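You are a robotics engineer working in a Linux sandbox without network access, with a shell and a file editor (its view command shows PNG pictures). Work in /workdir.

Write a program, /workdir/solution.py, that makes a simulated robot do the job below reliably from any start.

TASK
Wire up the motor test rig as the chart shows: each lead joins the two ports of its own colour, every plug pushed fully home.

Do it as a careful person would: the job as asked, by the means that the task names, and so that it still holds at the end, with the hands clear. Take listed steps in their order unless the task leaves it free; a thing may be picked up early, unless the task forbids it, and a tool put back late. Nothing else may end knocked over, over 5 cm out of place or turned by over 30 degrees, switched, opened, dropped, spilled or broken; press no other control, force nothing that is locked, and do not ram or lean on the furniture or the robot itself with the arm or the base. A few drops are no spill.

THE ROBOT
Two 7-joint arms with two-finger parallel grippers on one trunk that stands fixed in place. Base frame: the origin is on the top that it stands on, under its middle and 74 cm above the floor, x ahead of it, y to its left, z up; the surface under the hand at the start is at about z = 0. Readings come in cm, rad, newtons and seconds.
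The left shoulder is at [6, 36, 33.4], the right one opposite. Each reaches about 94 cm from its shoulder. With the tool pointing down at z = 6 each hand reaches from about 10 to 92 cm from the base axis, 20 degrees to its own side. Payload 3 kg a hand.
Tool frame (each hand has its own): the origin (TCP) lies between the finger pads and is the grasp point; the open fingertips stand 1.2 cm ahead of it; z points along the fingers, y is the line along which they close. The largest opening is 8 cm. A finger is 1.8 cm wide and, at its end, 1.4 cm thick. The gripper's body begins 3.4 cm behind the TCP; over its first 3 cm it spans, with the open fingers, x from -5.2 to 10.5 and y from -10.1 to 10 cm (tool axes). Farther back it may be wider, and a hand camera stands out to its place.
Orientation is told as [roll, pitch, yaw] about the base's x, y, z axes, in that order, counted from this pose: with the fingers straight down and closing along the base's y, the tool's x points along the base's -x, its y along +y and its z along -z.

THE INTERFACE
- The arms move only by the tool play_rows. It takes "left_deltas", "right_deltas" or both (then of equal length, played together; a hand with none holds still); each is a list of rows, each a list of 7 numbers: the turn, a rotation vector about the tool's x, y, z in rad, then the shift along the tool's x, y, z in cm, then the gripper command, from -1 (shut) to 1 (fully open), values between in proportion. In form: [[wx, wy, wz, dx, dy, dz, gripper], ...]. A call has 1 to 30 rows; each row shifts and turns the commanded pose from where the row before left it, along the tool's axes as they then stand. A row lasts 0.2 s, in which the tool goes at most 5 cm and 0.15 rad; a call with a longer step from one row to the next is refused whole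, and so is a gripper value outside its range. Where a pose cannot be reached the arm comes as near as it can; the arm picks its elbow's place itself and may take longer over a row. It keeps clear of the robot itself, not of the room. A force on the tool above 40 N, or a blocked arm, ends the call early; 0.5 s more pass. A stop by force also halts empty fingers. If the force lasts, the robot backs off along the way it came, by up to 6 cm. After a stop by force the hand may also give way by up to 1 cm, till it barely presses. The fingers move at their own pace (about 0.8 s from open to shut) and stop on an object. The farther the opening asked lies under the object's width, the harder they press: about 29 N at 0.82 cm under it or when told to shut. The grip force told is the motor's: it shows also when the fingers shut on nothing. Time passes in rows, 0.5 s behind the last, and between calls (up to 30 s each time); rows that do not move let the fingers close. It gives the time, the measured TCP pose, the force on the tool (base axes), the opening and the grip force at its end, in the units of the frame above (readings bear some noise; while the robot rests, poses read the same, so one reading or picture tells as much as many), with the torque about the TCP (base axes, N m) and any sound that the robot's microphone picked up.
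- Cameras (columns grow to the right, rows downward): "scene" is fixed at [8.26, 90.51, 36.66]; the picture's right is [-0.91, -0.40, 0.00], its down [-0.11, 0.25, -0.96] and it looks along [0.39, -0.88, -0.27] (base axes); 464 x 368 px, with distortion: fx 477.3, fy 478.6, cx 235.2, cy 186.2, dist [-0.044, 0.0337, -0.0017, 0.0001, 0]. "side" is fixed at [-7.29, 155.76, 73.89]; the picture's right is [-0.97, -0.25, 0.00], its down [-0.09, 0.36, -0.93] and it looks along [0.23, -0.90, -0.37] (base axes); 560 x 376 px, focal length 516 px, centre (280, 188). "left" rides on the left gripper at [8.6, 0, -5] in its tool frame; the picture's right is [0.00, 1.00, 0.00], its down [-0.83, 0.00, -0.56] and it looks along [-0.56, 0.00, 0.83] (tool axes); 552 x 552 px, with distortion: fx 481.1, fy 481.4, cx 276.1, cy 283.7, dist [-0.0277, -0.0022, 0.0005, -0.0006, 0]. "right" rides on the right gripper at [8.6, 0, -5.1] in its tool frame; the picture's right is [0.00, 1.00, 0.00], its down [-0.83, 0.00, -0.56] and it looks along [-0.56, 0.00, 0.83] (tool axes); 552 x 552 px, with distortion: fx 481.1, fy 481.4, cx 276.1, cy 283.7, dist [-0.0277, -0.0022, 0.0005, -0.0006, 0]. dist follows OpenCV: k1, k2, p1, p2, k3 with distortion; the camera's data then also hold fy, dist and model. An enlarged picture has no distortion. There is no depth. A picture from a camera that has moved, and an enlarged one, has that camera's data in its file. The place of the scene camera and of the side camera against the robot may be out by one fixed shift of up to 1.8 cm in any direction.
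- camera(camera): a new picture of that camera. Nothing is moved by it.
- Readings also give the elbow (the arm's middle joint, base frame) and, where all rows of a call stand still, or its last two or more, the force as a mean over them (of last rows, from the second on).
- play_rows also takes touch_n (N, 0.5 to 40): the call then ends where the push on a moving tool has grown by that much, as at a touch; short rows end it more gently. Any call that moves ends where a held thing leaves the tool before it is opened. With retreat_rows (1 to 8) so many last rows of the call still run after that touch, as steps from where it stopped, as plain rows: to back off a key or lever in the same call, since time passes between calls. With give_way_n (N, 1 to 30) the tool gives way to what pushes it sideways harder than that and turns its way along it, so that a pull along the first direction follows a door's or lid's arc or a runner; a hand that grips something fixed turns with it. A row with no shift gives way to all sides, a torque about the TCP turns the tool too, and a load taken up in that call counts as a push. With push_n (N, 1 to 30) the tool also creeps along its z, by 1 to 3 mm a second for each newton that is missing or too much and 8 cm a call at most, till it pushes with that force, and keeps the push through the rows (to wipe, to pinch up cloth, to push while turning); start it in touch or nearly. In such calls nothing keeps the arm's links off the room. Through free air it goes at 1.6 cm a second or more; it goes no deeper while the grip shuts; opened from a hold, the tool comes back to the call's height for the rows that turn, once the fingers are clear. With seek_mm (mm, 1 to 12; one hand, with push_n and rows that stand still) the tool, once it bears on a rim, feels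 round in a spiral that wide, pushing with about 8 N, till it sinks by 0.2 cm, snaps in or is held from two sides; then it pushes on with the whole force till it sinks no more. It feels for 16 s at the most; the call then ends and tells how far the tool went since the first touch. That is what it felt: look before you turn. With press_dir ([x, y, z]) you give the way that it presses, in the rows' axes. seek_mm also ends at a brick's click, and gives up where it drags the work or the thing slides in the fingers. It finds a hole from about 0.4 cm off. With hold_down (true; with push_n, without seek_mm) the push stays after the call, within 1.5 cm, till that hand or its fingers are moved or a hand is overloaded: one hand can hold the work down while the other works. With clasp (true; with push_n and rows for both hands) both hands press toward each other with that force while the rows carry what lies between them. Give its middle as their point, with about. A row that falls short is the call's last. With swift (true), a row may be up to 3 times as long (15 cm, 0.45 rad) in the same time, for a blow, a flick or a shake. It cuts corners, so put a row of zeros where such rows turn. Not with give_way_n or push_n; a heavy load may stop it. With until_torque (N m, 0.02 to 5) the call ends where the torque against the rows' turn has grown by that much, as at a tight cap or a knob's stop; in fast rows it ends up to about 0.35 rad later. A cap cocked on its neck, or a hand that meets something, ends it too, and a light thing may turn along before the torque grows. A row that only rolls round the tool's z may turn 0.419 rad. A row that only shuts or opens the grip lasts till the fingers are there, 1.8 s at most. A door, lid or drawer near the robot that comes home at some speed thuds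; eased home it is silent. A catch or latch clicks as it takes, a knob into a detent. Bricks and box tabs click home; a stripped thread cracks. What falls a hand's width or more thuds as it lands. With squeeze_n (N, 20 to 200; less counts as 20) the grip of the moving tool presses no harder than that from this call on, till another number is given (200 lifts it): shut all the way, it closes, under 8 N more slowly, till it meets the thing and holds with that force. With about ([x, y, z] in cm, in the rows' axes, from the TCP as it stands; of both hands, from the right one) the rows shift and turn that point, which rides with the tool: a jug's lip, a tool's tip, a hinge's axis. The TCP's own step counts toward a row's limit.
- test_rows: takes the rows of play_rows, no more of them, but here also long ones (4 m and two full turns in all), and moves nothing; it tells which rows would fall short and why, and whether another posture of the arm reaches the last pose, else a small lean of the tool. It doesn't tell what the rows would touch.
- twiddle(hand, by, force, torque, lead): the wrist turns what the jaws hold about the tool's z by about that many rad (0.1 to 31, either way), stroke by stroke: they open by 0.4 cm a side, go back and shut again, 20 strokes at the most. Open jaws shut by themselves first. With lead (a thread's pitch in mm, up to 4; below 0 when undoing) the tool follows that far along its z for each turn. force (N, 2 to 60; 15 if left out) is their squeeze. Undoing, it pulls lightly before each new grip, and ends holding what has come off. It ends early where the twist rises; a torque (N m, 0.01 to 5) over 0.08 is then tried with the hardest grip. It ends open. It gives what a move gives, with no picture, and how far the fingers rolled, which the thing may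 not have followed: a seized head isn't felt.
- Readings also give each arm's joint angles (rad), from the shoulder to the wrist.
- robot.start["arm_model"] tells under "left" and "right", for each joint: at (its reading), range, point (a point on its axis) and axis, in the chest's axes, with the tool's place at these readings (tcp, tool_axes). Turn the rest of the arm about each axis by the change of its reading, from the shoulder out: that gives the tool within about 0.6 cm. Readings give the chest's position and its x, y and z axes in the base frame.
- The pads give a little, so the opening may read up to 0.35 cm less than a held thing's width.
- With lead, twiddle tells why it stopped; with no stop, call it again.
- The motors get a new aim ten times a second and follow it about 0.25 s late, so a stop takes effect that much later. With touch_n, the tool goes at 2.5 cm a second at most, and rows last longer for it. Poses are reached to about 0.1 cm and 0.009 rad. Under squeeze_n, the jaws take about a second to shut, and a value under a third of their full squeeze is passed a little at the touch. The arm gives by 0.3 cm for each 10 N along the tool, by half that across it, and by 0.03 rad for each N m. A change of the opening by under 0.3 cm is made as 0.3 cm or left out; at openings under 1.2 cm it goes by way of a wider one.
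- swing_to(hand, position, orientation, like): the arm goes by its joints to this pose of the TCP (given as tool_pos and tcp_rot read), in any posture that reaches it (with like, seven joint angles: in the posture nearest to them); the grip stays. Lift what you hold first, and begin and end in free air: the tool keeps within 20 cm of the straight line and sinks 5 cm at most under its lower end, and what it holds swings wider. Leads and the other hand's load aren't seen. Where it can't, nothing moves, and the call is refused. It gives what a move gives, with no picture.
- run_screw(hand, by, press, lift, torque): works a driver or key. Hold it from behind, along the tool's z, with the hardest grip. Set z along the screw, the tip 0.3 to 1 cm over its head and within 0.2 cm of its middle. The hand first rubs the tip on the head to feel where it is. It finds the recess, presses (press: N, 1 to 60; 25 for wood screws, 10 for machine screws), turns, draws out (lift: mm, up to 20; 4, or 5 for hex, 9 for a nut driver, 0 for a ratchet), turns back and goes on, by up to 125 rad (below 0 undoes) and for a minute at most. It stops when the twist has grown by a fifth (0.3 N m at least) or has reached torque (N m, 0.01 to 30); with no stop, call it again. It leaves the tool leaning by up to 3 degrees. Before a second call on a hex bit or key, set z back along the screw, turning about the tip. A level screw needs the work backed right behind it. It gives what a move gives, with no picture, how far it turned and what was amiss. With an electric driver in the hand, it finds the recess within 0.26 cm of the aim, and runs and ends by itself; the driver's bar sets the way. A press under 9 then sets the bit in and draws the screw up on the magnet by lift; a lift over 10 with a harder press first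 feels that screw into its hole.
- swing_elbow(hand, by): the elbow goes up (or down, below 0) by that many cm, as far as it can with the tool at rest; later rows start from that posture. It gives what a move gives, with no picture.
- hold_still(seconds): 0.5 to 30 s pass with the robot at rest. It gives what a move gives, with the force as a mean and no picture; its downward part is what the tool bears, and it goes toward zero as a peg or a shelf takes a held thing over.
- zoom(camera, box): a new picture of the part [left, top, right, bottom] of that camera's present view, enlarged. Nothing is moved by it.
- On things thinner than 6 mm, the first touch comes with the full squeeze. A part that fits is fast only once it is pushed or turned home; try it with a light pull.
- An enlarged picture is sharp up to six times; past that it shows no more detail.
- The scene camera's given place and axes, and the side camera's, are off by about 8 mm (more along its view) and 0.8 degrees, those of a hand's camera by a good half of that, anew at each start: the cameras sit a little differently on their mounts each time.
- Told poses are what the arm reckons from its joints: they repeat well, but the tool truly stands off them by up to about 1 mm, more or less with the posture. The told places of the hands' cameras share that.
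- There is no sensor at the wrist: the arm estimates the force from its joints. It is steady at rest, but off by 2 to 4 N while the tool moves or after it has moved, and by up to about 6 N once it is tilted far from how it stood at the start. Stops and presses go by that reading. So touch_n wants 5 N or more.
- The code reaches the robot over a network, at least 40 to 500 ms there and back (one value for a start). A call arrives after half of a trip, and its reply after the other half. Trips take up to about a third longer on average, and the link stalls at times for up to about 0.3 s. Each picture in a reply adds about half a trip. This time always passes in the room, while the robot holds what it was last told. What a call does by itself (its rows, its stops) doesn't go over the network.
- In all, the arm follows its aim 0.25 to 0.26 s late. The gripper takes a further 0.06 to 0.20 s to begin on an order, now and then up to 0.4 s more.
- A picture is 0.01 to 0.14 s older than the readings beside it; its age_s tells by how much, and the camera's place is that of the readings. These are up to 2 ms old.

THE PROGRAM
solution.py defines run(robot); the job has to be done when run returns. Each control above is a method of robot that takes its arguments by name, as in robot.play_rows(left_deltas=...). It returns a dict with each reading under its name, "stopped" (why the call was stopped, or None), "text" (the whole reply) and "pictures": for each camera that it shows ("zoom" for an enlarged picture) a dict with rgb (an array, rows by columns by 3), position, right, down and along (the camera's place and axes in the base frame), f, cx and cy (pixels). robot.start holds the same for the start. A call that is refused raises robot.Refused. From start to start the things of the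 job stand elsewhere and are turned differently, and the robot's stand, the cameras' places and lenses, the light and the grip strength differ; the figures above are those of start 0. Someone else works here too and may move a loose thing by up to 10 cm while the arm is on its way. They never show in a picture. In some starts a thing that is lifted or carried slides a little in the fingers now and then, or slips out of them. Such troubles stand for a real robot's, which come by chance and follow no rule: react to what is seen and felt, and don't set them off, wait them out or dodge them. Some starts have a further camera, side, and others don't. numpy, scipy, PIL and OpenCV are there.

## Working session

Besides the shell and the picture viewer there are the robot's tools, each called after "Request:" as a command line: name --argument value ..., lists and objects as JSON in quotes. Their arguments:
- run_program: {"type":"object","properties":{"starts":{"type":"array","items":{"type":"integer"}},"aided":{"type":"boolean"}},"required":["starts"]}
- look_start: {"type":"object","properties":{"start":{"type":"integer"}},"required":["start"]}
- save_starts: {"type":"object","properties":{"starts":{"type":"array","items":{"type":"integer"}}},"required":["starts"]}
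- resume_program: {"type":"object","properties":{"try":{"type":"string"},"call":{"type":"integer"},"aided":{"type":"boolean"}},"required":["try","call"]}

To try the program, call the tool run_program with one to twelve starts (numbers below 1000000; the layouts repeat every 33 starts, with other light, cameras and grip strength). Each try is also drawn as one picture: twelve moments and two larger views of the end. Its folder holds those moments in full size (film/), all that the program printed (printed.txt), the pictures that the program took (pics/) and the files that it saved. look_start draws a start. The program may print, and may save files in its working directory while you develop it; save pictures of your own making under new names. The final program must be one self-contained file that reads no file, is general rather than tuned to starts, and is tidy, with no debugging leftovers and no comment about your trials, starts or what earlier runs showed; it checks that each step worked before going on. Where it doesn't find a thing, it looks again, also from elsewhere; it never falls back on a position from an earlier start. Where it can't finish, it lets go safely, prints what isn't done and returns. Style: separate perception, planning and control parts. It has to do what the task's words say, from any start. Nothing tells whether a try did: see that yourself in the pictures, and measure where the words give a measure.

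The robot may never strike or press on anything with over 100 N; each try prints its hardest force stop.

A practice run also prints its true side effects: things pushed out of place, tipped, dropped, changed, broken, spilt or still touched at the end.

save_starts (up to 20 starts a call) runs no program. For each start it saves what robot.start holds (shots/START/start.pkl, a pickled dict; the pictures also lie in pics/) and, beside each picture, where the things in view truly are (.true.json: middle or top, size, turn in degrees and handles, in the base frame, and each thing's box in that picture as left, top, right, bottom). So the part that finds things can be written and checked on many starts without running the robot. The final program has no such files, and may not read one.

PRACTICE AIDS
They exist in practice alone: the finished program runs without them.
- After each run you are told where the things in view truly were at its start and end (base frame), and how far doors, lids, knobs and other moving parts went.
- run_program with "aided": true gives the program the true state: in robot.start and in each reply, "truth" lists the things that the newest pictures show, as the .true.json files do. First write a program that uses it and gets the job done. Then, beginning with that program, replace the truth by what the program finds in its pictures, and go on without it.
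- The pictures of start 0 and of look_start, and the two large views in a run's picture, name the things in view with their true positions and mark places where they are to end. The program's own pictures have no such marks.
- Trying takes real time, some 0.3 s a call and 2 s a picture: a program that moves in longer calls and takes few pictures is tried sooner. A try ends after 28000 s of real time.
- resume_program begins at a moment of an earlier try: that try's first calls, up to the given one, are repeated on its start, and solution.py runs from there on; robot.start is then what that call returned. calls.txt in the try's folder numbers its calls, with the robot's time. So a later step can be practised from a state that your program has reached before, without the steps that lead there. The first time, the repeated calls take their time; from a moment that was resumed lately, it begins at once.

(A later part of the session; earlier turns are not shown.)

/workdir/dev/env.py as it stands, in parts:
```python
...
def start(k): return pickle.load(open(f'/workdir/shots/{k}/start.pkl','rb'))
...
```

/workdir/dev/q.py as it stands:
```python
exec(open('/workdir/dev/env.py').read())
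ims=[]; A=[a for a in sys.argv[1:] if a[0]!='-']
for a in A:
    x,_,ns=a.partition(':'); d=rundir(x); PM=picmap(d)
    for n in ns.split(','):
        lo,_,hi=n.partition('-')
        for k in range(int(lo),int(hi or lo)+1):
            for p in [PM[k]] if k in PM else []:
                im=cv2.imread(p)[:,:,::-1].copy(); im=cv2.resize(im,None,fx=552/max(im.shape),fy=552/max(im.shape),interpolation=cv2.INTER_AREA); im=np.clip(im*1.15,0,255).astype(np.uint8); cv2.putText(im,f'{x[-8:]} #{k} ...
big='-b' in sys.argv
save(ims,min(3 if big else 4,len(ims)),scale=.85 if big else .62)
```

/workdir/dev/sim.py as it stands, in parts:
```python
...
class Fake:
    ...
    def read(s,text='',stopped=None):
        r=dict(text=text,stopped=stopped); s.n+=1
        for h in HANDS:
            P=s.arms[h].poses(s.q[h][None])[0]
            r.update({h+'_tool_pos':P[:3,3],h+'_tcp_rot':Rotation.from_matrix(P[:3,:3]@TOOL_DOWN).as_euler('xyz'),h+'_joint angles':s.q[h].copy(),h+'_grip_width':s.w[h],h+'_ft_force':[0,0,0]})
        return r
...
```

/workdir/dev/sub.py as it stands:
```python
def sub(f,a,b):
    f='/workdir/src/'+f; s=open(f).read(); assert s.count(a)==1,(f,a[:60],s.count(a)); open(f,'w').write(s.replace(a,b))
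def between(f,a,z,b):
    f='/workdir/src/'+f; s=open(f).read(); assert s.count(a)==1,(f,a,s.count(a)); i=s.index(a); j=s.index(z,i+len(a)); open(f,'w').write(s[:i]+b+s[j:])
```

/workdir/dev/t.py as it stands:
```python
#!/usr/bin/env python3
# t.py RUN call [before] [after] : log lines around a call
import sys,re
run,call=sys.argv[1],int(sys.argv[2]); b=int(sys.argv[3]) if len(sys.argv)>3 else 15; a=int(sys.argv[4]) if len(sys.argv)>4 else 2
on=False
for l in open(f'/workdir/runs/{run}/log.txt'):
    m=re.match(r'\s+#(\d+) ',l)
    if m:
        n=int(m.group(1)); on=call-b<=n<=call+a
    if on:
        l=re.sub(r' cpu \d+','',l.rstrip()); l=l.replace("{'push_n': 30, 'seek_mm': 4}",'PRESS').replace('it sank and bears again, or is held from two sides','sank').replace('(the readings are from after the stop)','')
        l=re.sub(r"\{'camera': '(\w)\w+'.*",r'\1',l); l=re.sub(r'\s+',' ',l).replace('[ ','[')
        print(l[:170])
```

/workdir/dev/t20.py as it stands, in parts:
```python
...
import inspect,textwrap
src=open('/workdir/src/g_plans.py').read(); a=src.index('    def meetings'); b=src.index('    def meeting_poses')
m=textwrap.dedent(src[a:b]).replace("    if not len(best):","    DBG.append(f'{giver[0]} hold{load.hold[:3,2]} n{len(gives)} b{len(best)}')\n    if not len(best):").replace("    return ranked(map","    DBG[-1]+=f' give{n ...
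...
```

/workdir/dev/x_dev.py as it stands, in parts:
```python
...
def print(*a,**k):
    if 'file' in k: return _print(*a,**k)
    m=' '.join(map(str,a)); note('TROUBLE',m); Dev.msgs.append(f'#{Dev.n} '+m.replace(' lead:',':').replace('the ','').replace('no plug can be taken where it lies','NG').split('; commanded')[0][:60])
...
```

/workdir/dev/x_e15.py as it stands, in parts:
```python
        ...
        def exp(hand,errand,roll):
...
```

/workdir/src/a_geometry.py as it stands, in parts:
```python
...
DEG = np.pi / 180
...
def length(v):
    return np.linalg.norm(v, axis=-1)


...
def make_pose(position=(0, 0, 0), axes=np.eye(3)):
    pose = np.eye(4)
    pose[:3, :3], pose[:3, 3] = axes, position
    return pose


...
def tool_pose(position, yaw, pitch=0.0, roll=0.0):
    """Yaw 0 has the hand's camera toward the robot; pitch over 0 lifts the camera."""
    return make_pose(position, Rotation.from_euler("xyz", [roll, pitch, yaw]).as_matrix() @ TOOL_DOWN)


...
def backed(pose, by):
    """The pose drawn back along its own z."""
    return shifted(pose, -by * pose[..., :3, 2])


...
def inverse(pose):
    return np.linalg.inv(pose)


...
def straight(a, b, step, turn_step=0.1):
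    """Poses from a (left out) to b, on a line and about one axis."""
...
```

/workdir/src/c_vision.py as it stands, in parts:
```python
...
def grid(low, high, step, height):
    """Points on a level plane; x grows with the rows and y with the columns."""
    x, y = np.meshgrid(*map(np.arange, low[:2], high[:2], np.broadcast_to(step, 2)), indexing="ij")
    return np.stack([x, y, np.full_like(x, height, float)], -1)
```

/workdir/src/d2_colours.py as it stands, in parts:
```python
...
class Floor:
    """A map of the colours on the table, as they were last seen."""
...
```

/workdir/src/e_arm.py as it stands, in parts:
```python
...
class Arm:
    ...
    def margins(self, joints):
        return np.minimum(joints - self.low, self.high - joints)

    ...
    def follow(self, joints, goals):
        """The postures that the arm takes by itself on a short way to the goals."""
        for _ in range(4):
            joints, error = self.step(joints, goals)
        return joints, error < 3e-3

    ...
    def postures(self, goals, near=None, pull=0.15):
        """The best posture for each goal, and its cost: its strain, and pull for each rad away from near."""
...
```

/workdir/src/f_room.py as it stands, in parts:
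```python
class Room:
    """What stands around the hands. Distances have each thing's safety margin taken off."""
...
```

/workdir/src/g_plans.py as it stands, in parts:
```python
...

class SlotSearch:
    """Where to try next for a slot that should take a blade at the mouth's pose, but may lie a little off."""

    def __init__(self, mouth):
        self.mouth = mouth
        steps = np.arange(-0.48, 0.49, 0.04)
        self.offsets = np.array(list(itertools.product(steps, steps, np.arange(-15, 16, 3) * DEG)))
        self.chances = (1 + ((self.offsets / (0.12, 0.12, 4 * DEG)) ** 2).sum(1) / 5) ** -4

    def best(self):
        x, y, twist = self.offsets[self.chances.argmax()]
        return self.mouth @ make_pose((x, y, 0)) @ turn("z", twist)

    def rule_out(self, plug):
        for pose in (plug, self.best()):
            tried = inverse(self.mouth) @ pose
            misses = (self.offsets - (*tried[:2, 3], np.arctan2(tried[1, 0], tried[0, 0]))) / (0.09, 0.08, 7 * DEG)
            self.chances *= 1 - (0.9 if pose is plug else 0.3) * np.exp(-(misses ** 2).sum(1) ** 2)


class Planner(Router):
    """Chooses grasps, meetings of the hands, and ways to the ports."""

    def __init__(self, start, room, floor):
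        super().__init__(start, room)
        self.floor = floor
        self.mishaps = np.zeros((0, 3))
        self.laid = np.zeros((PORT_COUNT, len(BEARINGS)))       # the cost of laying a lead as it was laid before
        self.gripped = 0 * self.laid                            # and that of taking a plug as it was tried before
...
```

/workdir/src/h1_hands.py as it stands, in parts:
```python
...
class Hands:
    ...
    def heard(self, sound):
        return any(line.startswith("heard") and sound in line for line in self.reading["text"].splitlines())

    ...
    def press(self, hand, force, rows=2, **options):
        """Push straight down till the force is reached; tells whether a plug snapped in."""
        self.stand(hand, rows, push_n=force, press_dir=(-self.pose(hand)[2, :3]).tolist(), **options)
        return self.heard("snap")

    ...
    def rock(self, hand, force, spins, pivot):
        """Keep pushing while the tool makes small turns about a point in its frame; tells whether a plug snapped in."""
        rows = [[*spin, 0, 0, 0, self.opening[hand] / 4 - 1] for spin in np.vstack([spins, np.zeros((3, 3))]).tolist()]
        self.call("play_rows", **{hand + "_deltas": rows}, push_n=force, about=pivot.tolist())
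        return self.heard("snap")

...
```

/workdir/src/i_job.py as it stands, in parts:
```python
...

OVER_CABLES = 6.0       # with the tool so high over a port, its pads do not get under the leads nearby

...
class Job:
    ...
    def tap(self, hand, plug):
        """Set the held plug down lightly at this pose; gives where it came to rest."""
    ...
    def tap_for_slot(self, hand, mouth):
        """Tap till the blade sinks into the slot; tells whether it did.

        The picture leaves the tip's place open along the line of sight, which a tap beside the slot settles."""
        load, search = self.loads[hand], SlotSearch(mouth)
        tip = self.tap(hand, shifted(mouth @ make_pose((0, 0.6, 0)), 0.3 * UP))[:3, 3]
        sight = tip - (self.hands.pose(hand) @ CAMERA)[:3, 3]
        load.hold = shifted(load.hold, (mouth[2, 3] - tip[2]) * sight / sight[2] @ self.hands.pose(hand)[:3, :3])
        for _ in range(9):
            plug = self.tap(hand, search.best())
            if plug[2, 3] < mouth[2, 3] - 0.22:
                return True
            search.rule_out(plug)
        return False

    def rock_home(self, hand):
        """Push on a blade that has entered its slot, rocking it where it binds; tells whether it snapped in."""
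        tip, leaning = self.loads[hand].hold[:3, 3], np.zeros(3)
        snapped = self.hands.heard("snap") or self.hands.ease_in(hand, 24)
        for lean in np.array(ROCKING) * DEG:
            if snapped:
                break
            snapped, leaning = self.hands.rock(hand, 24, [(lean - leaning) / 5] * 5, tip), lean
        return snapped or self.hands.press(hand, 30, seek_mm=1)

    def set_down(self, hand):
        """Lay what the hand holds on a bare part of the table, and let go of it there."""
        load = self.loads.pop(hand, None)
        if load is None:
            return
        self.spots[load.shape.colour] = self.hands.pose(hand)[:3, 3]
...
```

```bash
cd /workdir && cat > /tmp/e2.py <<'EOF'
exec(open('/workdir/dev/sub.py').read())
between('g_plans.py','class SlotSearch:','class Planner(Router)','''class SlotSearch:
    """Where to try next for a slot that should take a blade at the mouth's pose, but may lie a little off."""

    def __init__(self, mouth):
        self.mouth = mouth
        self.offsets = grid((-0.48, -0.48), (0.49, 0.49), 0.04, 0).reshape(-1, 3)
        self.chances = (1 + (length(self.offsets) / 0.27) ** 2) ** -3

    def best(self):
        return self.mouth @ make_pose(self.offsets[self.chances.argmax()])

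    def rule_out(self, plug):
        for pose, sureness in ((plug, 0.9), (self.best(), 0.3)):
            misses = (self.offsets - (inverse(self.mouth) @ pose)[:3, 3])[:, :2] / (0.09, 0.11)
            self.chances *= 1 - sureness * np.exp(-length(misses) ** 4)


''')
sub('i_job.py','''            plug = self.tap(hand, search.best())
            if plug[2, 3] < mouth[2, 3] - 0.22:
                return True
            search.rule_out(plug)
        return False
''','''            plug = self.tap(hand, search.best())
            depth = (mouth - plug)[2, 3]
            if depth > BEVEL or depth > 0.09 and self.twist_into_slot(hand, mouth):
                return True
            search.rule_out(plug)
        return False

    def twist_into_slot(self, hand, mouth):
        """Twist a blade that bears on the slot's bevel, each way as long as it sinks; tells whether it got past."""
        hold, steps = self.loads[hand].hold, 0
        self.hands.press(hand, 8)
        for way in (1, -1, 1):
            deepest = depth = (mouth - self.hands.pose(hand) @ hold)[2, 3]
            while way * steps < 4 and depth > deepest - 0.025:
                if self.hands.heard("snap") or depth > BEVEL + 0.07:
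                    return True
                self.hands.rock(hand, 8, [way * 1.3 * DEG * hold[:3, 2]] * 3, hold[:3, 3])
                depth, steps = (mouth - self.hands.pose(hand) @ hold)[2, 3], steps + way
                deepest = max(deepest, depth)
        return depth > BEVEL - 0.05
''')
sub('i_job.py','''OVER_CABLES = 6.0       # with''','''BEVEL = 0.29            # how deep the bevel round a slot goes
OVER_CABLES = 6.0       # with''')
EOF
python3 /tmp/e2.py; sed -n '/^def grid/,/^$/p' src/a_geometry.py; cat dev/pops.py | head -20; python3 dev/pops.py '08[459]_*' | cut -c1-150 | head -70
```

```text
import re,glob,sys
for d in sorted(p for g in sys.argv[1:] for p in glob.glob('/workdir/runs/'+g)):
    step=''; k=0
    for l in open(d+'/log.txt'):
        if l.startswith('>'): step=re.sub(r' cpu.*','',l[2:].strip()); k=0
        elif l.lstrip().startswith('#'): k+=1
        if 'heard' in l and 'pop' in l: print(d.split('/')[-1],re.search(r'#\d+',l)[0],step,'+%d'%k,re.search(r' w [\d.]+',l)[0])
084_start91 #714 leave_plug right red>7 +8  w 5.54
084_start91 #760 grasp_standing red>10 +8  w 1.06
084_start93 #239 set_down left +4  w 5.54
084_start93 #306 grasp_standing blue>3 +7  w 1.04
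084_start93 #1315 grasp_standing orange>2 . +7  w 0.99
084_start93 #1440 grasp_standing blue>3 +8  w 1.04
084_start93 #1507 grasp_standing blue>3 +7  w 1.07
084_start97 #748 leave_plug left black>6 +6  w 1.73
084_start97 #891 grasp_standing black>11 +9  w 1.04
085_start101 #308 regrip right . +13  w 6.04
085_start101 #437 set_down left +1  w 0.22
085_start102 #659 grasp_standing white>9 +8  w 1.05
085_start104 #786 leave_plug right red>7 +10  w 6.04
085_start104 #879 pinch_up red>10 . . +6  w 0.3
085_start104 #1350 grasp_standing white>9 +6  w 1.08
085_start104 #1775 set_down left +2  w 1.01
085_start104 #2110 grasp_standing red>7 +8  w 1.04
085_start104 #2111 grasp_standing red>7 +9  w 1.06
085_start104 #2487 grasp_standing white>8 +7  w 1.04
085_start104 #2489 lay_down left white>8 . +1  w 1.04
085_start104 #2818 leave_plug right red>10 +8  w 5.53
085_start105 #1121 grasp_standing black>11 . +6  w 1.07
085_start105 #1125 measure_hold right . +3  w 1.07
085_start105 #1321 grasp_standing red>10 +9  w 1.1
085_start110 #1084 grasp_standing white>8 +8  w 1.04
085_start110 #1086 lay_down right white>8 . +1  w 1.04
085_start112 #801 set_down right +2  w 0.99
085_start112 #805 set_down right +6  w 5.55
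085_start112 #954 grasp_standing black>11 +8  w 1.03
085_start112 #973 leave_plug right black>11 +8  w 5.55
085_start112 #1013 pinch_up red>10 . . +7  w 3.53
085_start112 #1377 grasp_standing black>11 . +6  w 1.06
085_start112 #1437 set_down right +12  w 6.04
089_start115 #494 plug_in left yellow>4 +1  w 1.01
089_start115 #552 grasp_standing blue>3 +9  w 1.01
089_start115 #812 grasp_standing blue>3 . +7  w 1.01
089_start115 #1531 grasp_standing blue>3 . +7  w 1.07
089_start115 #1617 grasp_standing blue>0 . +7  w 1.03
089_start115 #1626 leave_plug left blue>0 +3  w 1.72
089_start117 #845 leave_plug left red>7 +8  w 1.6
089_start117 #1380 grasp_standing orange>2 +10  w 1.0
089_start117 #1573 grasp_standing black>6 . +6  w 1.0
089_start119 #725 plug_in left red>7 +2  w 1.06
089_start119 #1078 grasp_standing white>8 +9  w 1.06
089_start119 #1821 grasp_standing white>9 +9  w 1.08
089_start119 #2130 grasp_standing white>9 +7  w 1.06
089_start119 #2395 grasp_standing white>9 +8  w 1.1
089_start119 #2557 set_down right +3  w 1.03
089_start123 #604 grasp_standing white>9 +8  w 1.05
089_start123 #747 hand_over right white>8 +1  w 1.02
089_start123 #1529 set_down left +10  w 5.51
089_start123 #1923 grasp_standing white>9 +6  w 1.05
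089_start123 #1925 lay_down right white>9 . +1  w 1.02
```

```bash
cd /workdir && grep -n "^def grid" -A8 src/*.py | head -12; python3 dev/t.py 089_start117 845 14 2 | cut -c1-140; python3 dev/q.py 089_start117:828-852 089_start114:325-326,667-668 089_start123:1235-1236 089_start115:1443,1517
```

```text
src/c_vision.py:74:def grid(low, high, step, height):
src/c_vision.py-75-    """Points on a level plane; x grows with the rows and y with the columns."""
src/c_vision.py-76-    x, y = np.meshgrid(*map(np.arange, low[:2], high[:2], np.broadcast_to(step, 2)), indexing="ij")
src/c_vision.py-77-    return np.stack([x, y, np.full_like(x, height, float)], -1)
 #831 t1297 swin l [35.8 6.65 10.37] [0 -5 60] w 1.04 F [-1. 1. -0.]
> push_pin_home left red>7 . False
 #832 t1298 play l [36.04 6.97 9.37] [0 -5 60] w 1.04 F [0. 0. 1.]
> measure_hold left .
 #833 zoom l
 fit 60 hold red tip [0.32 0.14 4.25] tilt [5. 0.] abs 0 moved [0.01 0.14 0.09] [0.01 0. ] roll 0 fit 0.8
 #834 zoom l
 disc [0.04 -0.04 0. ]
 #835 t1300 play l [36.19 6.96 7.29] [0 -6 60] w 1.04 F [-2. 0. 0.]
 #836 t1303 play l [36.23 6.9 6.09] [1 -5 60] w 1.04 F [-1. 2. 2.] {'push_n': 10, 'seek_mm': 4} sank
> twist_home left
 #837 t1305 play l [36.21 6.91 5.58] [0 -5 60] w 1.04 F [-3. 3. 25.] {'push_n': 24, 'give_way_n': 2} heard: snap
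> leave_plug left red>7
 #838 t1307 play l [36.2 6.92 5.57] [0 -5 60] w 1.04 F [-2. 2. 22.] {'push_n': 20, 'give_way_n': 2}
 #839 t1309 play l [36.17 6.94 5.58] [0 -5 60] w 1.04 F [1. 0. 6.] {'push_n': 5, 'give_way_n': 2}
 #840 t1311 play l [36.15 6.96 5.58] [0 -5 60] w 1.6 F [-2. 2. 1.]
 #841 t1312 play l [36.01 6.84 7.49] [0 -5 60] w 1.6 F [1. 1. -3.]
 #842 zoom l
 port 7 [0. 1.5 0.2] [np.float64(0.0)]
 #843 t1313 play l [35.99 6.84 8.6 ] [0 -5 60] w 1.6 F [-2. 1. -5.]
 #844 t1314 play l [35.99 6.74 9.51] [0 -5 60] w 1.56 F [-2. 0. -10.]
 #845 t1316 play l [35.86 6.54 12. ] [0 -5 60] w 1.6 F [-0. 0. -2.] {'touch_n': 5} heard: pop
 #846 t1317 play l [35.84 6.54 11.98] [0 -5 60] w 6.04 F [-1. 0. -2.]
 #847 t1320 swin l [40.36 12.98 20.22] [-1 7 12] w 6.04 F [-0. 0. -1.]
```

View /workdir/dev/a.png

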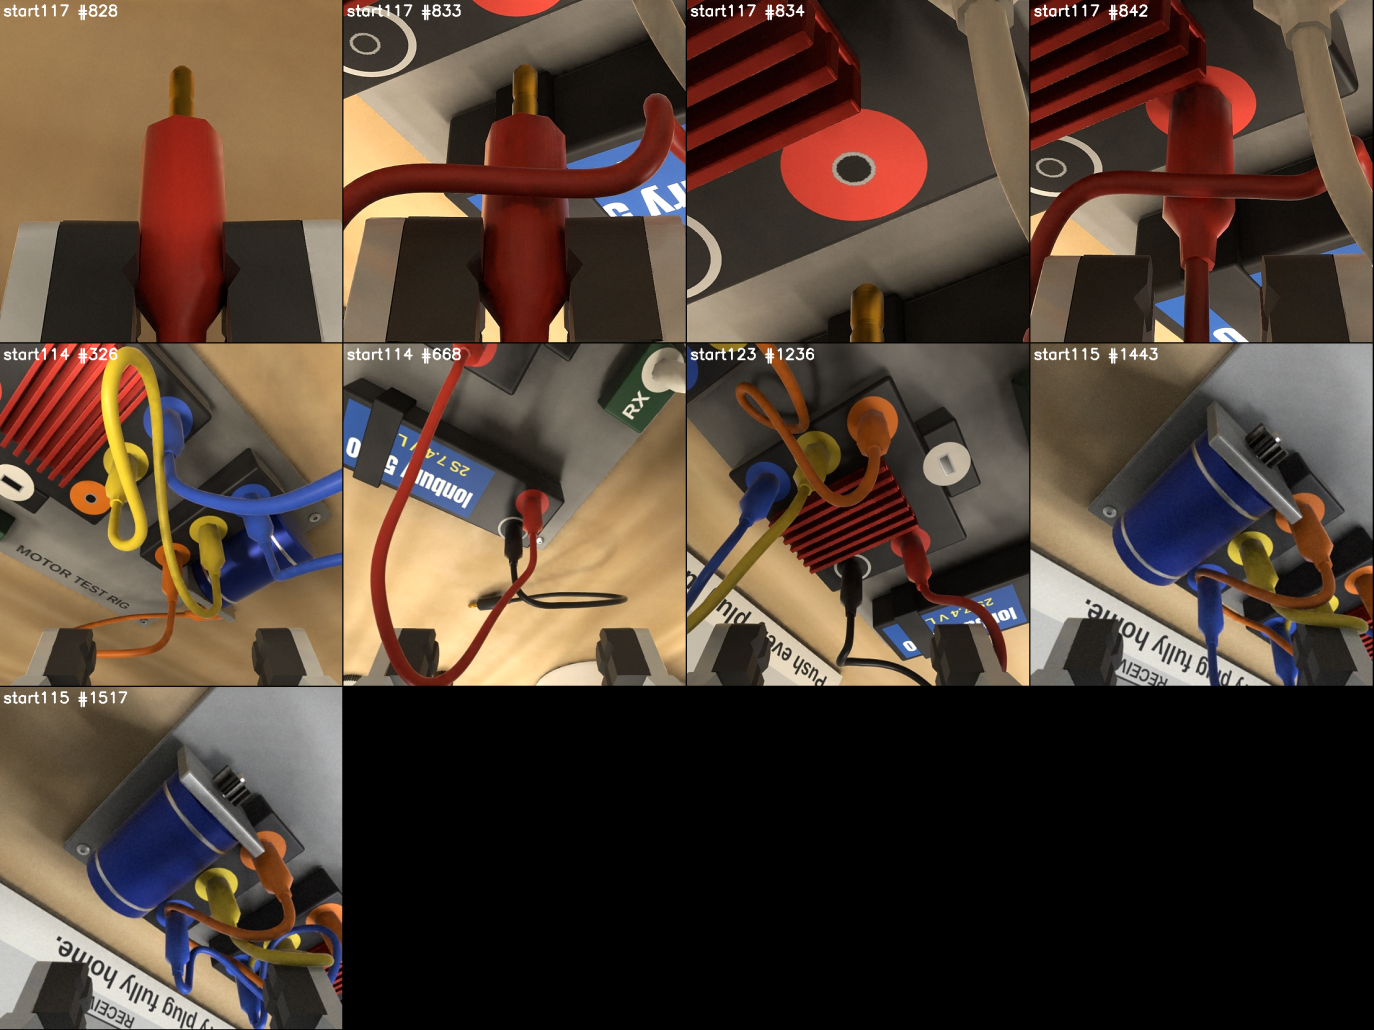

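```bash
cd /workdir && cat dev/env.py | head -30; grep -n "^83[01]\b\|^ *83[01] " runs/089_start117/calls.txt | cut -c1-400; cat > dev/rr.py <<'EOF'
import re,glob,collections,numpy as np,sys
C=collections.Counter()
for f in sorted(glob.glob(f'runs/{sys.argv[1]}/log.txt')):
    L=[l for l in open(f) if l.lstrip().startswith('#')]
    for a,b in zip(L,L[1:]):
        if "'touch_n': 5}" in b:
            P=[np.fromstring(re.search(r'\[(.*?)\]',x)[1],sep=' ') for x in (a,b)]; d=np.linalg.norm(P[1]-P[0]); w=float(re.search(r' w ([\d.]+)',b)[1])
            C[(round(w),int(d//4*4))]+=1
            if d<9 and 'changed' not in b: print(f[5:17],b[:75].strip(),round(d,1))
print(sorted(C.items()))
EOF
python3 dev/rr.py '089_*'
```

```text
import sys,glob,pickle,json,time
for _p in sorted(glob.glob('/workdir/src/*.py')): exec(compile(open(_p).read(),_p,'exec'))
PORTS=list(zip('blue yellow orange blue yellow orange black red white white red black'.split(),PORT_PLACES))
np.set_printoptions(precision=2,suppress=True,linewidth=170)
def start(k): return pickle.load(open(f'/workdir/shots/{k}/start.pkl','rb'))
def loadpic(path):
    c=json.load(open(path[:-4]+'.json')); c['rgb']=cv2.imread(path)[:,:,::-1].copy(); return c
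def survey(k):
    return pickle.load(open(sorted(glob.glob(f'/workdir/runs/*_start{k}/survey.pkl'))[-1],'rb'))
def save(ims,cols,path='/workdir/dev/a.png',scale=1):
    h=max(i.shape[0] for i in ims); w=max(i.shape[1] for i in ims); out=[]
    for i in ims:
        if i.ndim==2: i=np.dstack([i]*3)
        o=np.zeros((h+2,w+2,3),np.uint8); o[:i.shape[0],:i.shape[1]]=np.clip(i,0,255); out.append(o)
    while len(out)%cols: out.append(out[0]*0)
    a=np.vstack([np.hstack(out[i:i+cols]) for i in range(0,len(out),cols)])
    cv2.imwrite(path,cv2.resize(a,None,fx=scale,fy=scale,interpolation=cv2.INTER_AREA)[:,:,::-1])
def own_balls(tool,opening):
    b=finger_balls(opening); return apply(tool,b[:,:3]),b[:,3]+0.15
CAL=pickle.load(open('/workdir/dev/cal.pkl','rb'))
def views_of(k,tags=('over',)):
    L=survey(k); P={h:Palette(View(p,CAL[k][h][0],own_balls(T,8)),CAL[k][h][1]) for t,h,p,_,T in L if t=='mid'}
    return [View(p,CAL[k][h][0],own_balls(T,8),P[h]) for t,h,p,_,T in L if t in tags]
def true_plugs(k):
    T={}
    for l in survey(k):
        for t in l[3]:
            if t['name'].endswith('plug'): T[(t['name'],tuple(t['centre']))]=t
    return list(T.values())

830:830 1297.8 s play_rows
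831:831 1297.8 s zoom
089_start113 #316 t568 play r [34.1  -4.88 16.02] [  1   2 -60] w 5.49 F [-0.  1. -0. 6.3
089_start115 #157 t243 play r [39.6  -4.12 14.42] [  0  -4 -61] w 5.46 F [-1.  1. -0. 4.8
089_start115 #383 t595 play r [18.09  0.61 11.78] [ 0  0 90] w 5.46 F [-2. -1. -0.] { 6.8
089_start116 #779 t1260 play l [35.85  6.84 11.82] [-1 -4 61] w 1.71 F [-0. -0.  0.] 2.1
089_start117 #145 t229 play r [40.08  0.88 14.46] [  0  -5 -60] w 5.52 F [-0. -1. -1. 4.8
089_start117 #313 t523 play r [34.8  -5.79 15.07] [  0   0 -60] w 5.48 F [ 0.  1. -2. 5.4
089_start117 #845 t1316 play l [35.86  6.54 12.  ] [ 0 -5 60] w 1.6 F [-0.  0. -2.] { 2.5
089_start117 #1139 t1718 play l [28.6  17.62 17.8 ] [-33  87  20] w 1.68 F [-0. -2. 2.6
089_start117 #1226 t1847 play l [37.98  4.3  14.87] [-1 -3 60] w 5.52 F [-2.  0. -1.] 5.3
089_start117 #1462 t2156 play r [ 38.22 -14.77   9.12] [   0    0 -120] w 1.68 F [-0. 4.2
089_start118 #929 t1762 play l [39.46  6.07 14.36] [ 1 -6 60] w 5.47 F [0. 1. 2.] {'t 4.7
089_start119 #454 t988 play l [22.53  3.82 10.33] [   2   -5 -117] w 1.66 F [ 0. -2. 1.1
089_start119 #667 t1429 play l [17.37 14.95  9.12] [ 0  0 30] w 1.75 F [ 0. -1. -1.] 4.1
089_start119 #739 t1562 play l [30.87  6.83 13.83] [-1 -1 46] w 1.75 F [ 0. -1.  0.] 4.1
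089_start119 #1360 t2724 play l [29.86 28.03  7.67] [ 0  0 30] w 1.7 F [-2. -1. -1.] 2.8
089_start119 #1608 t3200 play l [22.09  3.47 10.21] [  1  -4 -48] w 1.7 F [-2.  0. -0 1.0
089_start119 #1711 t3386 play r [16.47  0.42 12.61] [ -8  17 134] w 1.7 F [-0. -2. -1 3.1
089_start119 #1954 t3782 play r [14.56  2.31  9.3 ] [  0   0 167] w 5.5 F [-1. -3.  0 4.8
089_start119 #2012 t3872 play l [15.02  3.08  5.66] [  0   0 159] w 1.7 F [ 0.  1. -1 1.2
089_start119 #2496 t4712 play l [19.77 -3.33 12.38] [ -8 -13  65] w 5.54 F [-2.  1. - 7.4
089_start119 #2563 t4829 play r [15.31 15.46  9.05] [ 0 -1  0] w 1.73 F [ 0. -3. -0.] 4.2
089_start119 #2663 t5009 play l [22.45  3.66 10.38] [  0  -4 -87] w 1.7 F [-2.  2. -1 1.2
089_start119 #2690 t5063 play l [22.54 -1.49 11.4 ] [  0  15 109] w 1.7 F [-4.  1.  1 4.2
089_start120 #713 t1261 play r [24.75 23.79 12.89] [ 0  0 60] w 5.49 F [ 0. -0. -2.] 7.9
089_start121 #672 t1285 play r [28.86 13.31 12.67] [  0  -4 -45] w 1.66 F [2. 1. 0.] 2.7
089_start121 #725 t1390 play l [36.06  7.14 14.48] [-1  0 62] w 5.51 F [-0.  0. -0.] 4.7
089_start122 #695 t1149 play r [28.69 13.28 12.2 ] [  1  -3 -45] w 1.73 F [-1. -0. -2 2.2
089_start122 #756 t1244 play l [35.9   6.85 12.35] [ 0 -3 60] w 1.73 F [-0.  0. -1.] 2.6
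089_start122 #877 t1455 play l [38.05  3.89 15.76] [ 1 -2 61] w 5.5 F [ 1. -0. -1.] { 6.4
089_start123 #1124 t2197 play l [35.8   6.94 12.92] [-1 -2 60] w 1.73 F [-1.  2.  0.] 3.3
089_start123 #1332 t2629 play r [12.02 -0.68 19.5 ] [ -15   32 -148] w 1.67 F [-0.  1 1.1
089_start123 #1650 t3236 play r [19.77  6.98 17.93] [   0   12 -158] w 5.51 F [-1.  1 7.5
089_start124 #716 t1181 play l [35.9   1.59 11.75] [ 0 -3 61] w 1.73 F [ 2.  0. -1.] 2.0
089_start124 #835 t1400 play l [39.27  1.56 12.8 ] [-1 -6 61] w 1.75 F [ 2. -1. -2.] 3.1
[((2, 0), 16), ((2, 4), 5), ((2, 12), 7), ((5, 0), 4), ((5, 4), 6), ((5, 8), 2), ((5, 12), 28), ((6, 0), 1), ((6, 4), 9), ((6, 12), 146)]
```

```bash
cd /workdir && cat src/e_arm.py | sed -n 1,128p | sed -n '/^class Arm/,$p'; cat > /tmp/t1.py <<'EOF'
exec(open('/workdir/dev/env.py').read())
S=start(0); room=Room(); P=Planner(S,room,Floor())
for h,pos,yaw,pitch in (('left',(35.9,6.84,8.6),60,-4),('right',(34.1,-4.88,8.6),-60,0),('right',(28.8,13.3,8.9),-45,-4),('left',(22.5,3.8,8.6),-117,-5),('left',(22.1,3.5,8.6),-48,-4),('left',(29.86,28.03,4.2),30,0),('right',(38.22,-14.77,4.2),-120,0)):
    A=P.arms[h]; pose=tool_pose(pos,yaw*DEG,pitch*DEG); j,c=A.postures(pose[None]); print(h,pos,yaw,c,j[0],A.margins(j)[0]); j=j[0]
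    for k in range(1,5):
        for p in straight(backed(pose,4*k-4),backed(pose,4*k),.55): j,r=A.follow(j[None],p); j=j[0]
        print('   ',4*k,r,A.margins(j[None])[0])
EOF
python3 /tmp/t1.py
```

```text
class Arm:
    """Kinematics of one arm, for many postures at once."""

    def __init__(self, start, hand):
        model = start["arm_model"][hand]
        chest = make_pose(start["chest position"], np.array(start["chest axes"]).T)
        self.side = 1 if hand == "left" else -1
        self.at = np.array(model["at"])
        self.points = apply(chest, model["point"])
        self.axes = unit(np.array(model["axis"]) @ chest[:3, :3].T)
        self.tool = chest @ make_pose(model["tcp"], Rotation.from_matrix(np.array(model["tool_axes"]).T).as_matrix())
        self.low, self.high = np.array(model["range"]).T
        self.skew = np.array([np.cross(np.eye(3), axis) for axis in self.axes])

    def frames(self, joints):
        """The tool's poses, and a point on each joint's axis with that axis."""
        change = (joints - self.at)[..., None, None]
        turns = np.eye(3) + np.sin(change) * self.skew + (1 - np.cos(change)) * (self.skew @ self.skew)
        axes, shift = np.tile(np.eye(3), (len(joints), 1, 1)), np.zeros((len(joints), 3))
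        points, lines = [], []
        for i in range(7):
            points.append(axes @ self.points[i] + shift)
            lines.append(axes @ self.axes[i])
            axes = axes @ turns[:, i]
            shift = points[-1] - axes @ self.points[i]
        poses = np.tile(np.eye(4), (len(joints), 1, 1))
        poses[:, :3, :3], poses[:, :3, 3] = axes @ self.tool[:3, :3], axes @ self.tool[:3, 3] + shift
        return poses, np.stack(points, 1), np.stack(lines, 1)

    def poses(self, joints):
        return self.frames(joints)[0]

    def margins(self, joints):
        return np.minimum(joints - self.low, self.high - joints)

    def step(self, joints, goals, ease=0.0, damping=1e-4, turning=1.0):
        """One least-squares step toward the goals; ease moves the elbow toward a restful posture."""
        poses, points, lines = self.frames(joints)
        jacobian = np.concatenate([np.cross(lines, poses[:, None, :3, 3] - points) / 100, turning * lines], 2)
        spin = Rotation.from_matrix(goals[..., :3, :3] @ poses[:, :3, :3].transpose(0, 2, 1)).as_rotvec()
        error = np.concatenate([(goals[..., :3, 3] - poses[:, :3, 3]) / 100, turning * spin], 1)
        wish = np.maximum(0.55 - (joints - self.low), 0) - np.maximum(0.55 - (self.high - joints), 0)
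        wish[:, 2] -= 0.12 * joints[:, 2]
        elbow = points[:, 3]
        outward = self.side * np.cross(lines[:, :3], elbow[:, None] - points[:, :3])[..., 1]
        wish[:, :3] += 0.003 * outward * (np.clip(self.side * elbow[:, 1:2], 20, 36) - self.side * elbow[:, 1:2])
        wish *= ease
        need = error - (wish[:, None] @ jacobian)[:, 0]
        gram = jacobian.transpose(0, 2, 1) @ jacobian + damping * np.eye(6)
        move = wish + (jacobian @ np.linalg.solve(gram, need[..., None]))[..., 0]
        return joints + move / np.maximum(1, np.abs(move).max(1, keepdims=True) / 0.6), length(error)

    def follow(self, joints, goals):
        """The postures that the arm takes by itself on a short way to the goals."""
        for _ in range(4):
            joints, error = self.step(joints, goals)
        return joints, error < 3e-3

    def strain(self, joints):
        """How awkward postures are; infinite where they will not do."""
        margins = self.margins(joints)
        elbow = self.frames(joints)[1][:, 3]
        cost = (np.maximum(1 - margins / 0.5, 0) ** 2).sum(1) + 0.2 * joints[:, 2] ** 2
        fit = (margins > [0.2, 0.2, 0.2, 0.07, 0.25, 0.27, 0.27]).all(1)
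        return np.where(fit & (elbow[:, 2] > 42) & (np.abs(elbow[:, 1] * self.side - 26) < 13), cost, np.inf)

    def postures(self, goals, near=None, pull=0.15):
        """The best posture for each goal, and its cost: its strain, and pull for each rad away from near."""
        seeds = np.array([[0.5, 0.2, 0, 2.3, a, 0.8, b] for a in (-1.6, 0, 1.6) for b in (-2.8, -0.8, 1.2)])
        joints, targets = np.tile(seeds, (len(goals), 1)), np.repeat(goals, len(seeds), 0)
        for i in range(26):
            joints, error = self.step(joints, targets, ease=0.7 * (i < 22), damping=2e-3 if i < 18 else 1e-4)
            joints = np.clip(joints, self.low, self.high)
        cost = np.where(error < 2e-3, self.strain(joints), np.inf).reshape(len(goals), -1)
        joints = joints.reshape(len(goals), -1, 7)
        if near is not None:
            cost = cost + pull * length(joints - near[..., None, :])
        return joints[np.arange(len(goals)), cost.argmin(1)], cost.min(1)

    def balls(self, joints, opening):
        """Centres and radii of balls that fill the arm, the hand first."""
        poses, points, lines = self.frames(joints)
        hand = hand_balls(opening)
        shoulder, upper, elbow, wrist = (points[:, i] for i in (0, 2, 3, 4))
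        along, across = -self.side * lines[:, 4], lines[:, 5]
        links = [(wrist, 5.5), (wrist + 8 * across, 5.5), (wrist - 9 * along + 8 * across, 4.0),
                 (wrist - 17 * along + 6 * across, 4.5), (wrist - 25 * along + across, 6.0),
                 (wrist - 33 * along, 6.5), (elbow - 5 * lines[:, 3], 6.5), (elbow + 5 * lines[:, 3], 6.5),
                 (0.25 * shoulder + 0.75 * upper, 7.0)]
        centres = np.concatenate([apply(poses, hand[:, :3]), np.stack([c for c, _ in links], 1)], 1)
        return centres, np.r_[hand[:, 3], [r for _, r in links]]
left (35.9, 6.84, 8.6) 60 [0.18] [ 1.69  0.26 -0.81  2.64  0.34  0.36  1.62] [1.18 1.47 2.05 0.39 2.52 0.94 0.46]
    4 [ True] [1.   1.64 1.81 0.38 2.84 1.04 0.23]
    8 [ True] [ 1.02  1.59  1.79  0.4   2.53  1.19 -0.02]
    12 [ True] [ 1.09  1.44  1.88  0.43  2.42  1.35 -0.11]
    16 [ True] [ 1.13  1.34  1.95  0.48  2.38  1.49 -0.14]
right (34.1, -4.88, 8.6) -60 [0.13] [ 1.54  0.21 -0.63  2.65  0.38  0.34  1.61] [1.32 1.51 2.23 0.39 2.48 0.92 0.47]
    4 [ True] [1.23 1.67 2.08 0.37 2.77 1.01 0.26]
    8 [ True] [1.25 1.62 2.07 0.38 2.72 1.14 0.09]
    12 [ True] [1.3  1.49 2.11 0.4  2.61 1.28 0.01]
    16 [ True] [ 1.33  1.39  2.15  0.44  2.57  1.41 -0.03]
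right (28.8, 13.3, 8.9) -45 [0.19] [ 1.64  0.46 -0.47  2.22  0.27  0.56  1.77] [1.22 1.27 2.39 0.82 2.6  1.13 0.31]
    4 [ True] [1.17 1.36 2.34 0.81 2.66 1.21 0.26]
    8 [ True] [1.14 1.45 2.3  0.82 2.73 1.3  0.21]
    12 [ True] [1.11 1.53 2.27 0.85 2.8  1.39 0.17]
    16 [ True] [1.1  1.6  2.26 0.88 2.85 1.48 0.13]
left (22.5, 3.8, 8.6) -117 [0.4] [ 1.22  0.06 -0.07  2.85  0.39  0.19 -1.27] [1.64 1.67 2.79 0.18 2.47 0.77 2.37]
    4 [ True] [1.67 1.62 2.76 0.15 2.67 0.9  2.52]
    8 [ True] [1.71 1.47 2.78 0.15 2.75 1.05 2.57]
    12 [ True] [1.74 1.33 2.78 0.17 2.79 1.2  2.6 ]
    16 [ True] [1.75 1.22 2.79 0.21 2.81 1.35 2.61]
left (22.1, 3.5, 8.6) -48 [0.45] [ 1.02  0.06  0.06  2.87 -0.14  0.15  0.39] [1.84 1.67 2.8  0.16 2.72 0.72 1.69]
    4 [ True] [1.83 1.62 2.78 0.14 2.83 0.87 1.77]
    8 [ True] [1.81 1.46 2.79 0.14 2.86 1.02 1.79]
    12 [ True] [1.8  1.32 2.8  0.16 2.85 1.18 1.8 ]
    16 [ True] [1.79 1.21 2.8  0.19 2.85 1.33 1.8 ]
left (29.86, 28.03, 4.2) 30 [0.23] [ 0.05  0.32  0.48  2.69  2.4  -0.22 -1.38] [2.82 1.4  2.38 0.35 0.46 0.36 2.26]
    4 [ True] [2.55 1.49 2.07 0.36 0.25 0.24 2.  ]
    8 [ True] [ 2.25  1.61  1.85  0.39 -0.04  0.14  1.64]
    12 [ True] [ 2.12  1.64  1.85  0.4  -0.42  0.02  1.18]
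    16 [ True] [ 2.2   1.48  1.99  0.41 -0.57 -0.12  0.99]
right (38.22, -14.77, 4.2) -120 [0.14] [ 0.01  0.31  0.42  2.7  -0.67  0.2  -3.12] [2.85 1.42 2.44 0.34 2.19 0.78 0.53]
    4 [ True] [2.68 1.57 2.18 0.29 2.5  0.86 0.3 ]
    8 [ True] [ 2.61  1.69  2.01  0.26  2.79  0.97 -0.01]
    12 [ True] [ 2.69  1.51  2.06  0.28  2.57  1.13 -0.17]
    16 [ True] [ 2.75  1.38  2.12  0.3   2.5   1.28 -0.23]
```

```bash
cd /workdir && ls src dev | head -100 && wc -l src/*.py && cp -r src dev/bak/src_090
```

```text
dev:
a.png
aft.py
b.png
b.sh
ba0.pkl
ba0.py
bak
base.py
bias.py
bl.py
build.py
c0.txt
c1.txt
ca.py
cache
cache.py
cal.pkl
calres.pkl
cam.py
col.pkl
cv.py
e10v.py
env.py
f.py
fin.py
fs.py
g.py
hk.py
hs.py
hs2.py
ins.py
kin.py
kin0.py
l.sh
last.sh
lay.py
lays.py
lib1.py
lib2.py
lint.py
lv.py
m.py
m0.png
m1.png
m2.png
maps.py
mont.py
n.py
ng.py
oo.py
p.py
pops.py
pp.py
pr.py
pv.py
pv2.py
pv3.py
pv4.py
pz.py
q.py
rigv.py
rigv2.py
routes0.pkl
routes1.pkl
rr.py
sg.py
sim.py
sims.sh
sims.txt
smoke.py
st.py
st2.py
sub.py
t.py
t1.py
t10.py
t11.py
t12.py
t13.py
t14.py
t15.py
t16.py
t17.py
t18.py
t19.py
t2.py
t20.py
t21.py
t22.py
t23.py
t24.py
t25.py
t26.py
t27.py
t28.py
t29.py
t3.py
t30.py
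t31.py
   131 src/a_geometry.py
    63 src/b_things.py
    77 src/c_vision.py
   113 src/d1_rig.py
   137 src/d2_colours.py
   294 src/d3_plugs.py
   128 src/e_arm.py
   197 src/f_room.py
   581 src/g_plans.py
   132 src/h1_hands.py
    39 src/h2_eyes.py
   673 src/i_job.py
  2565 total
```

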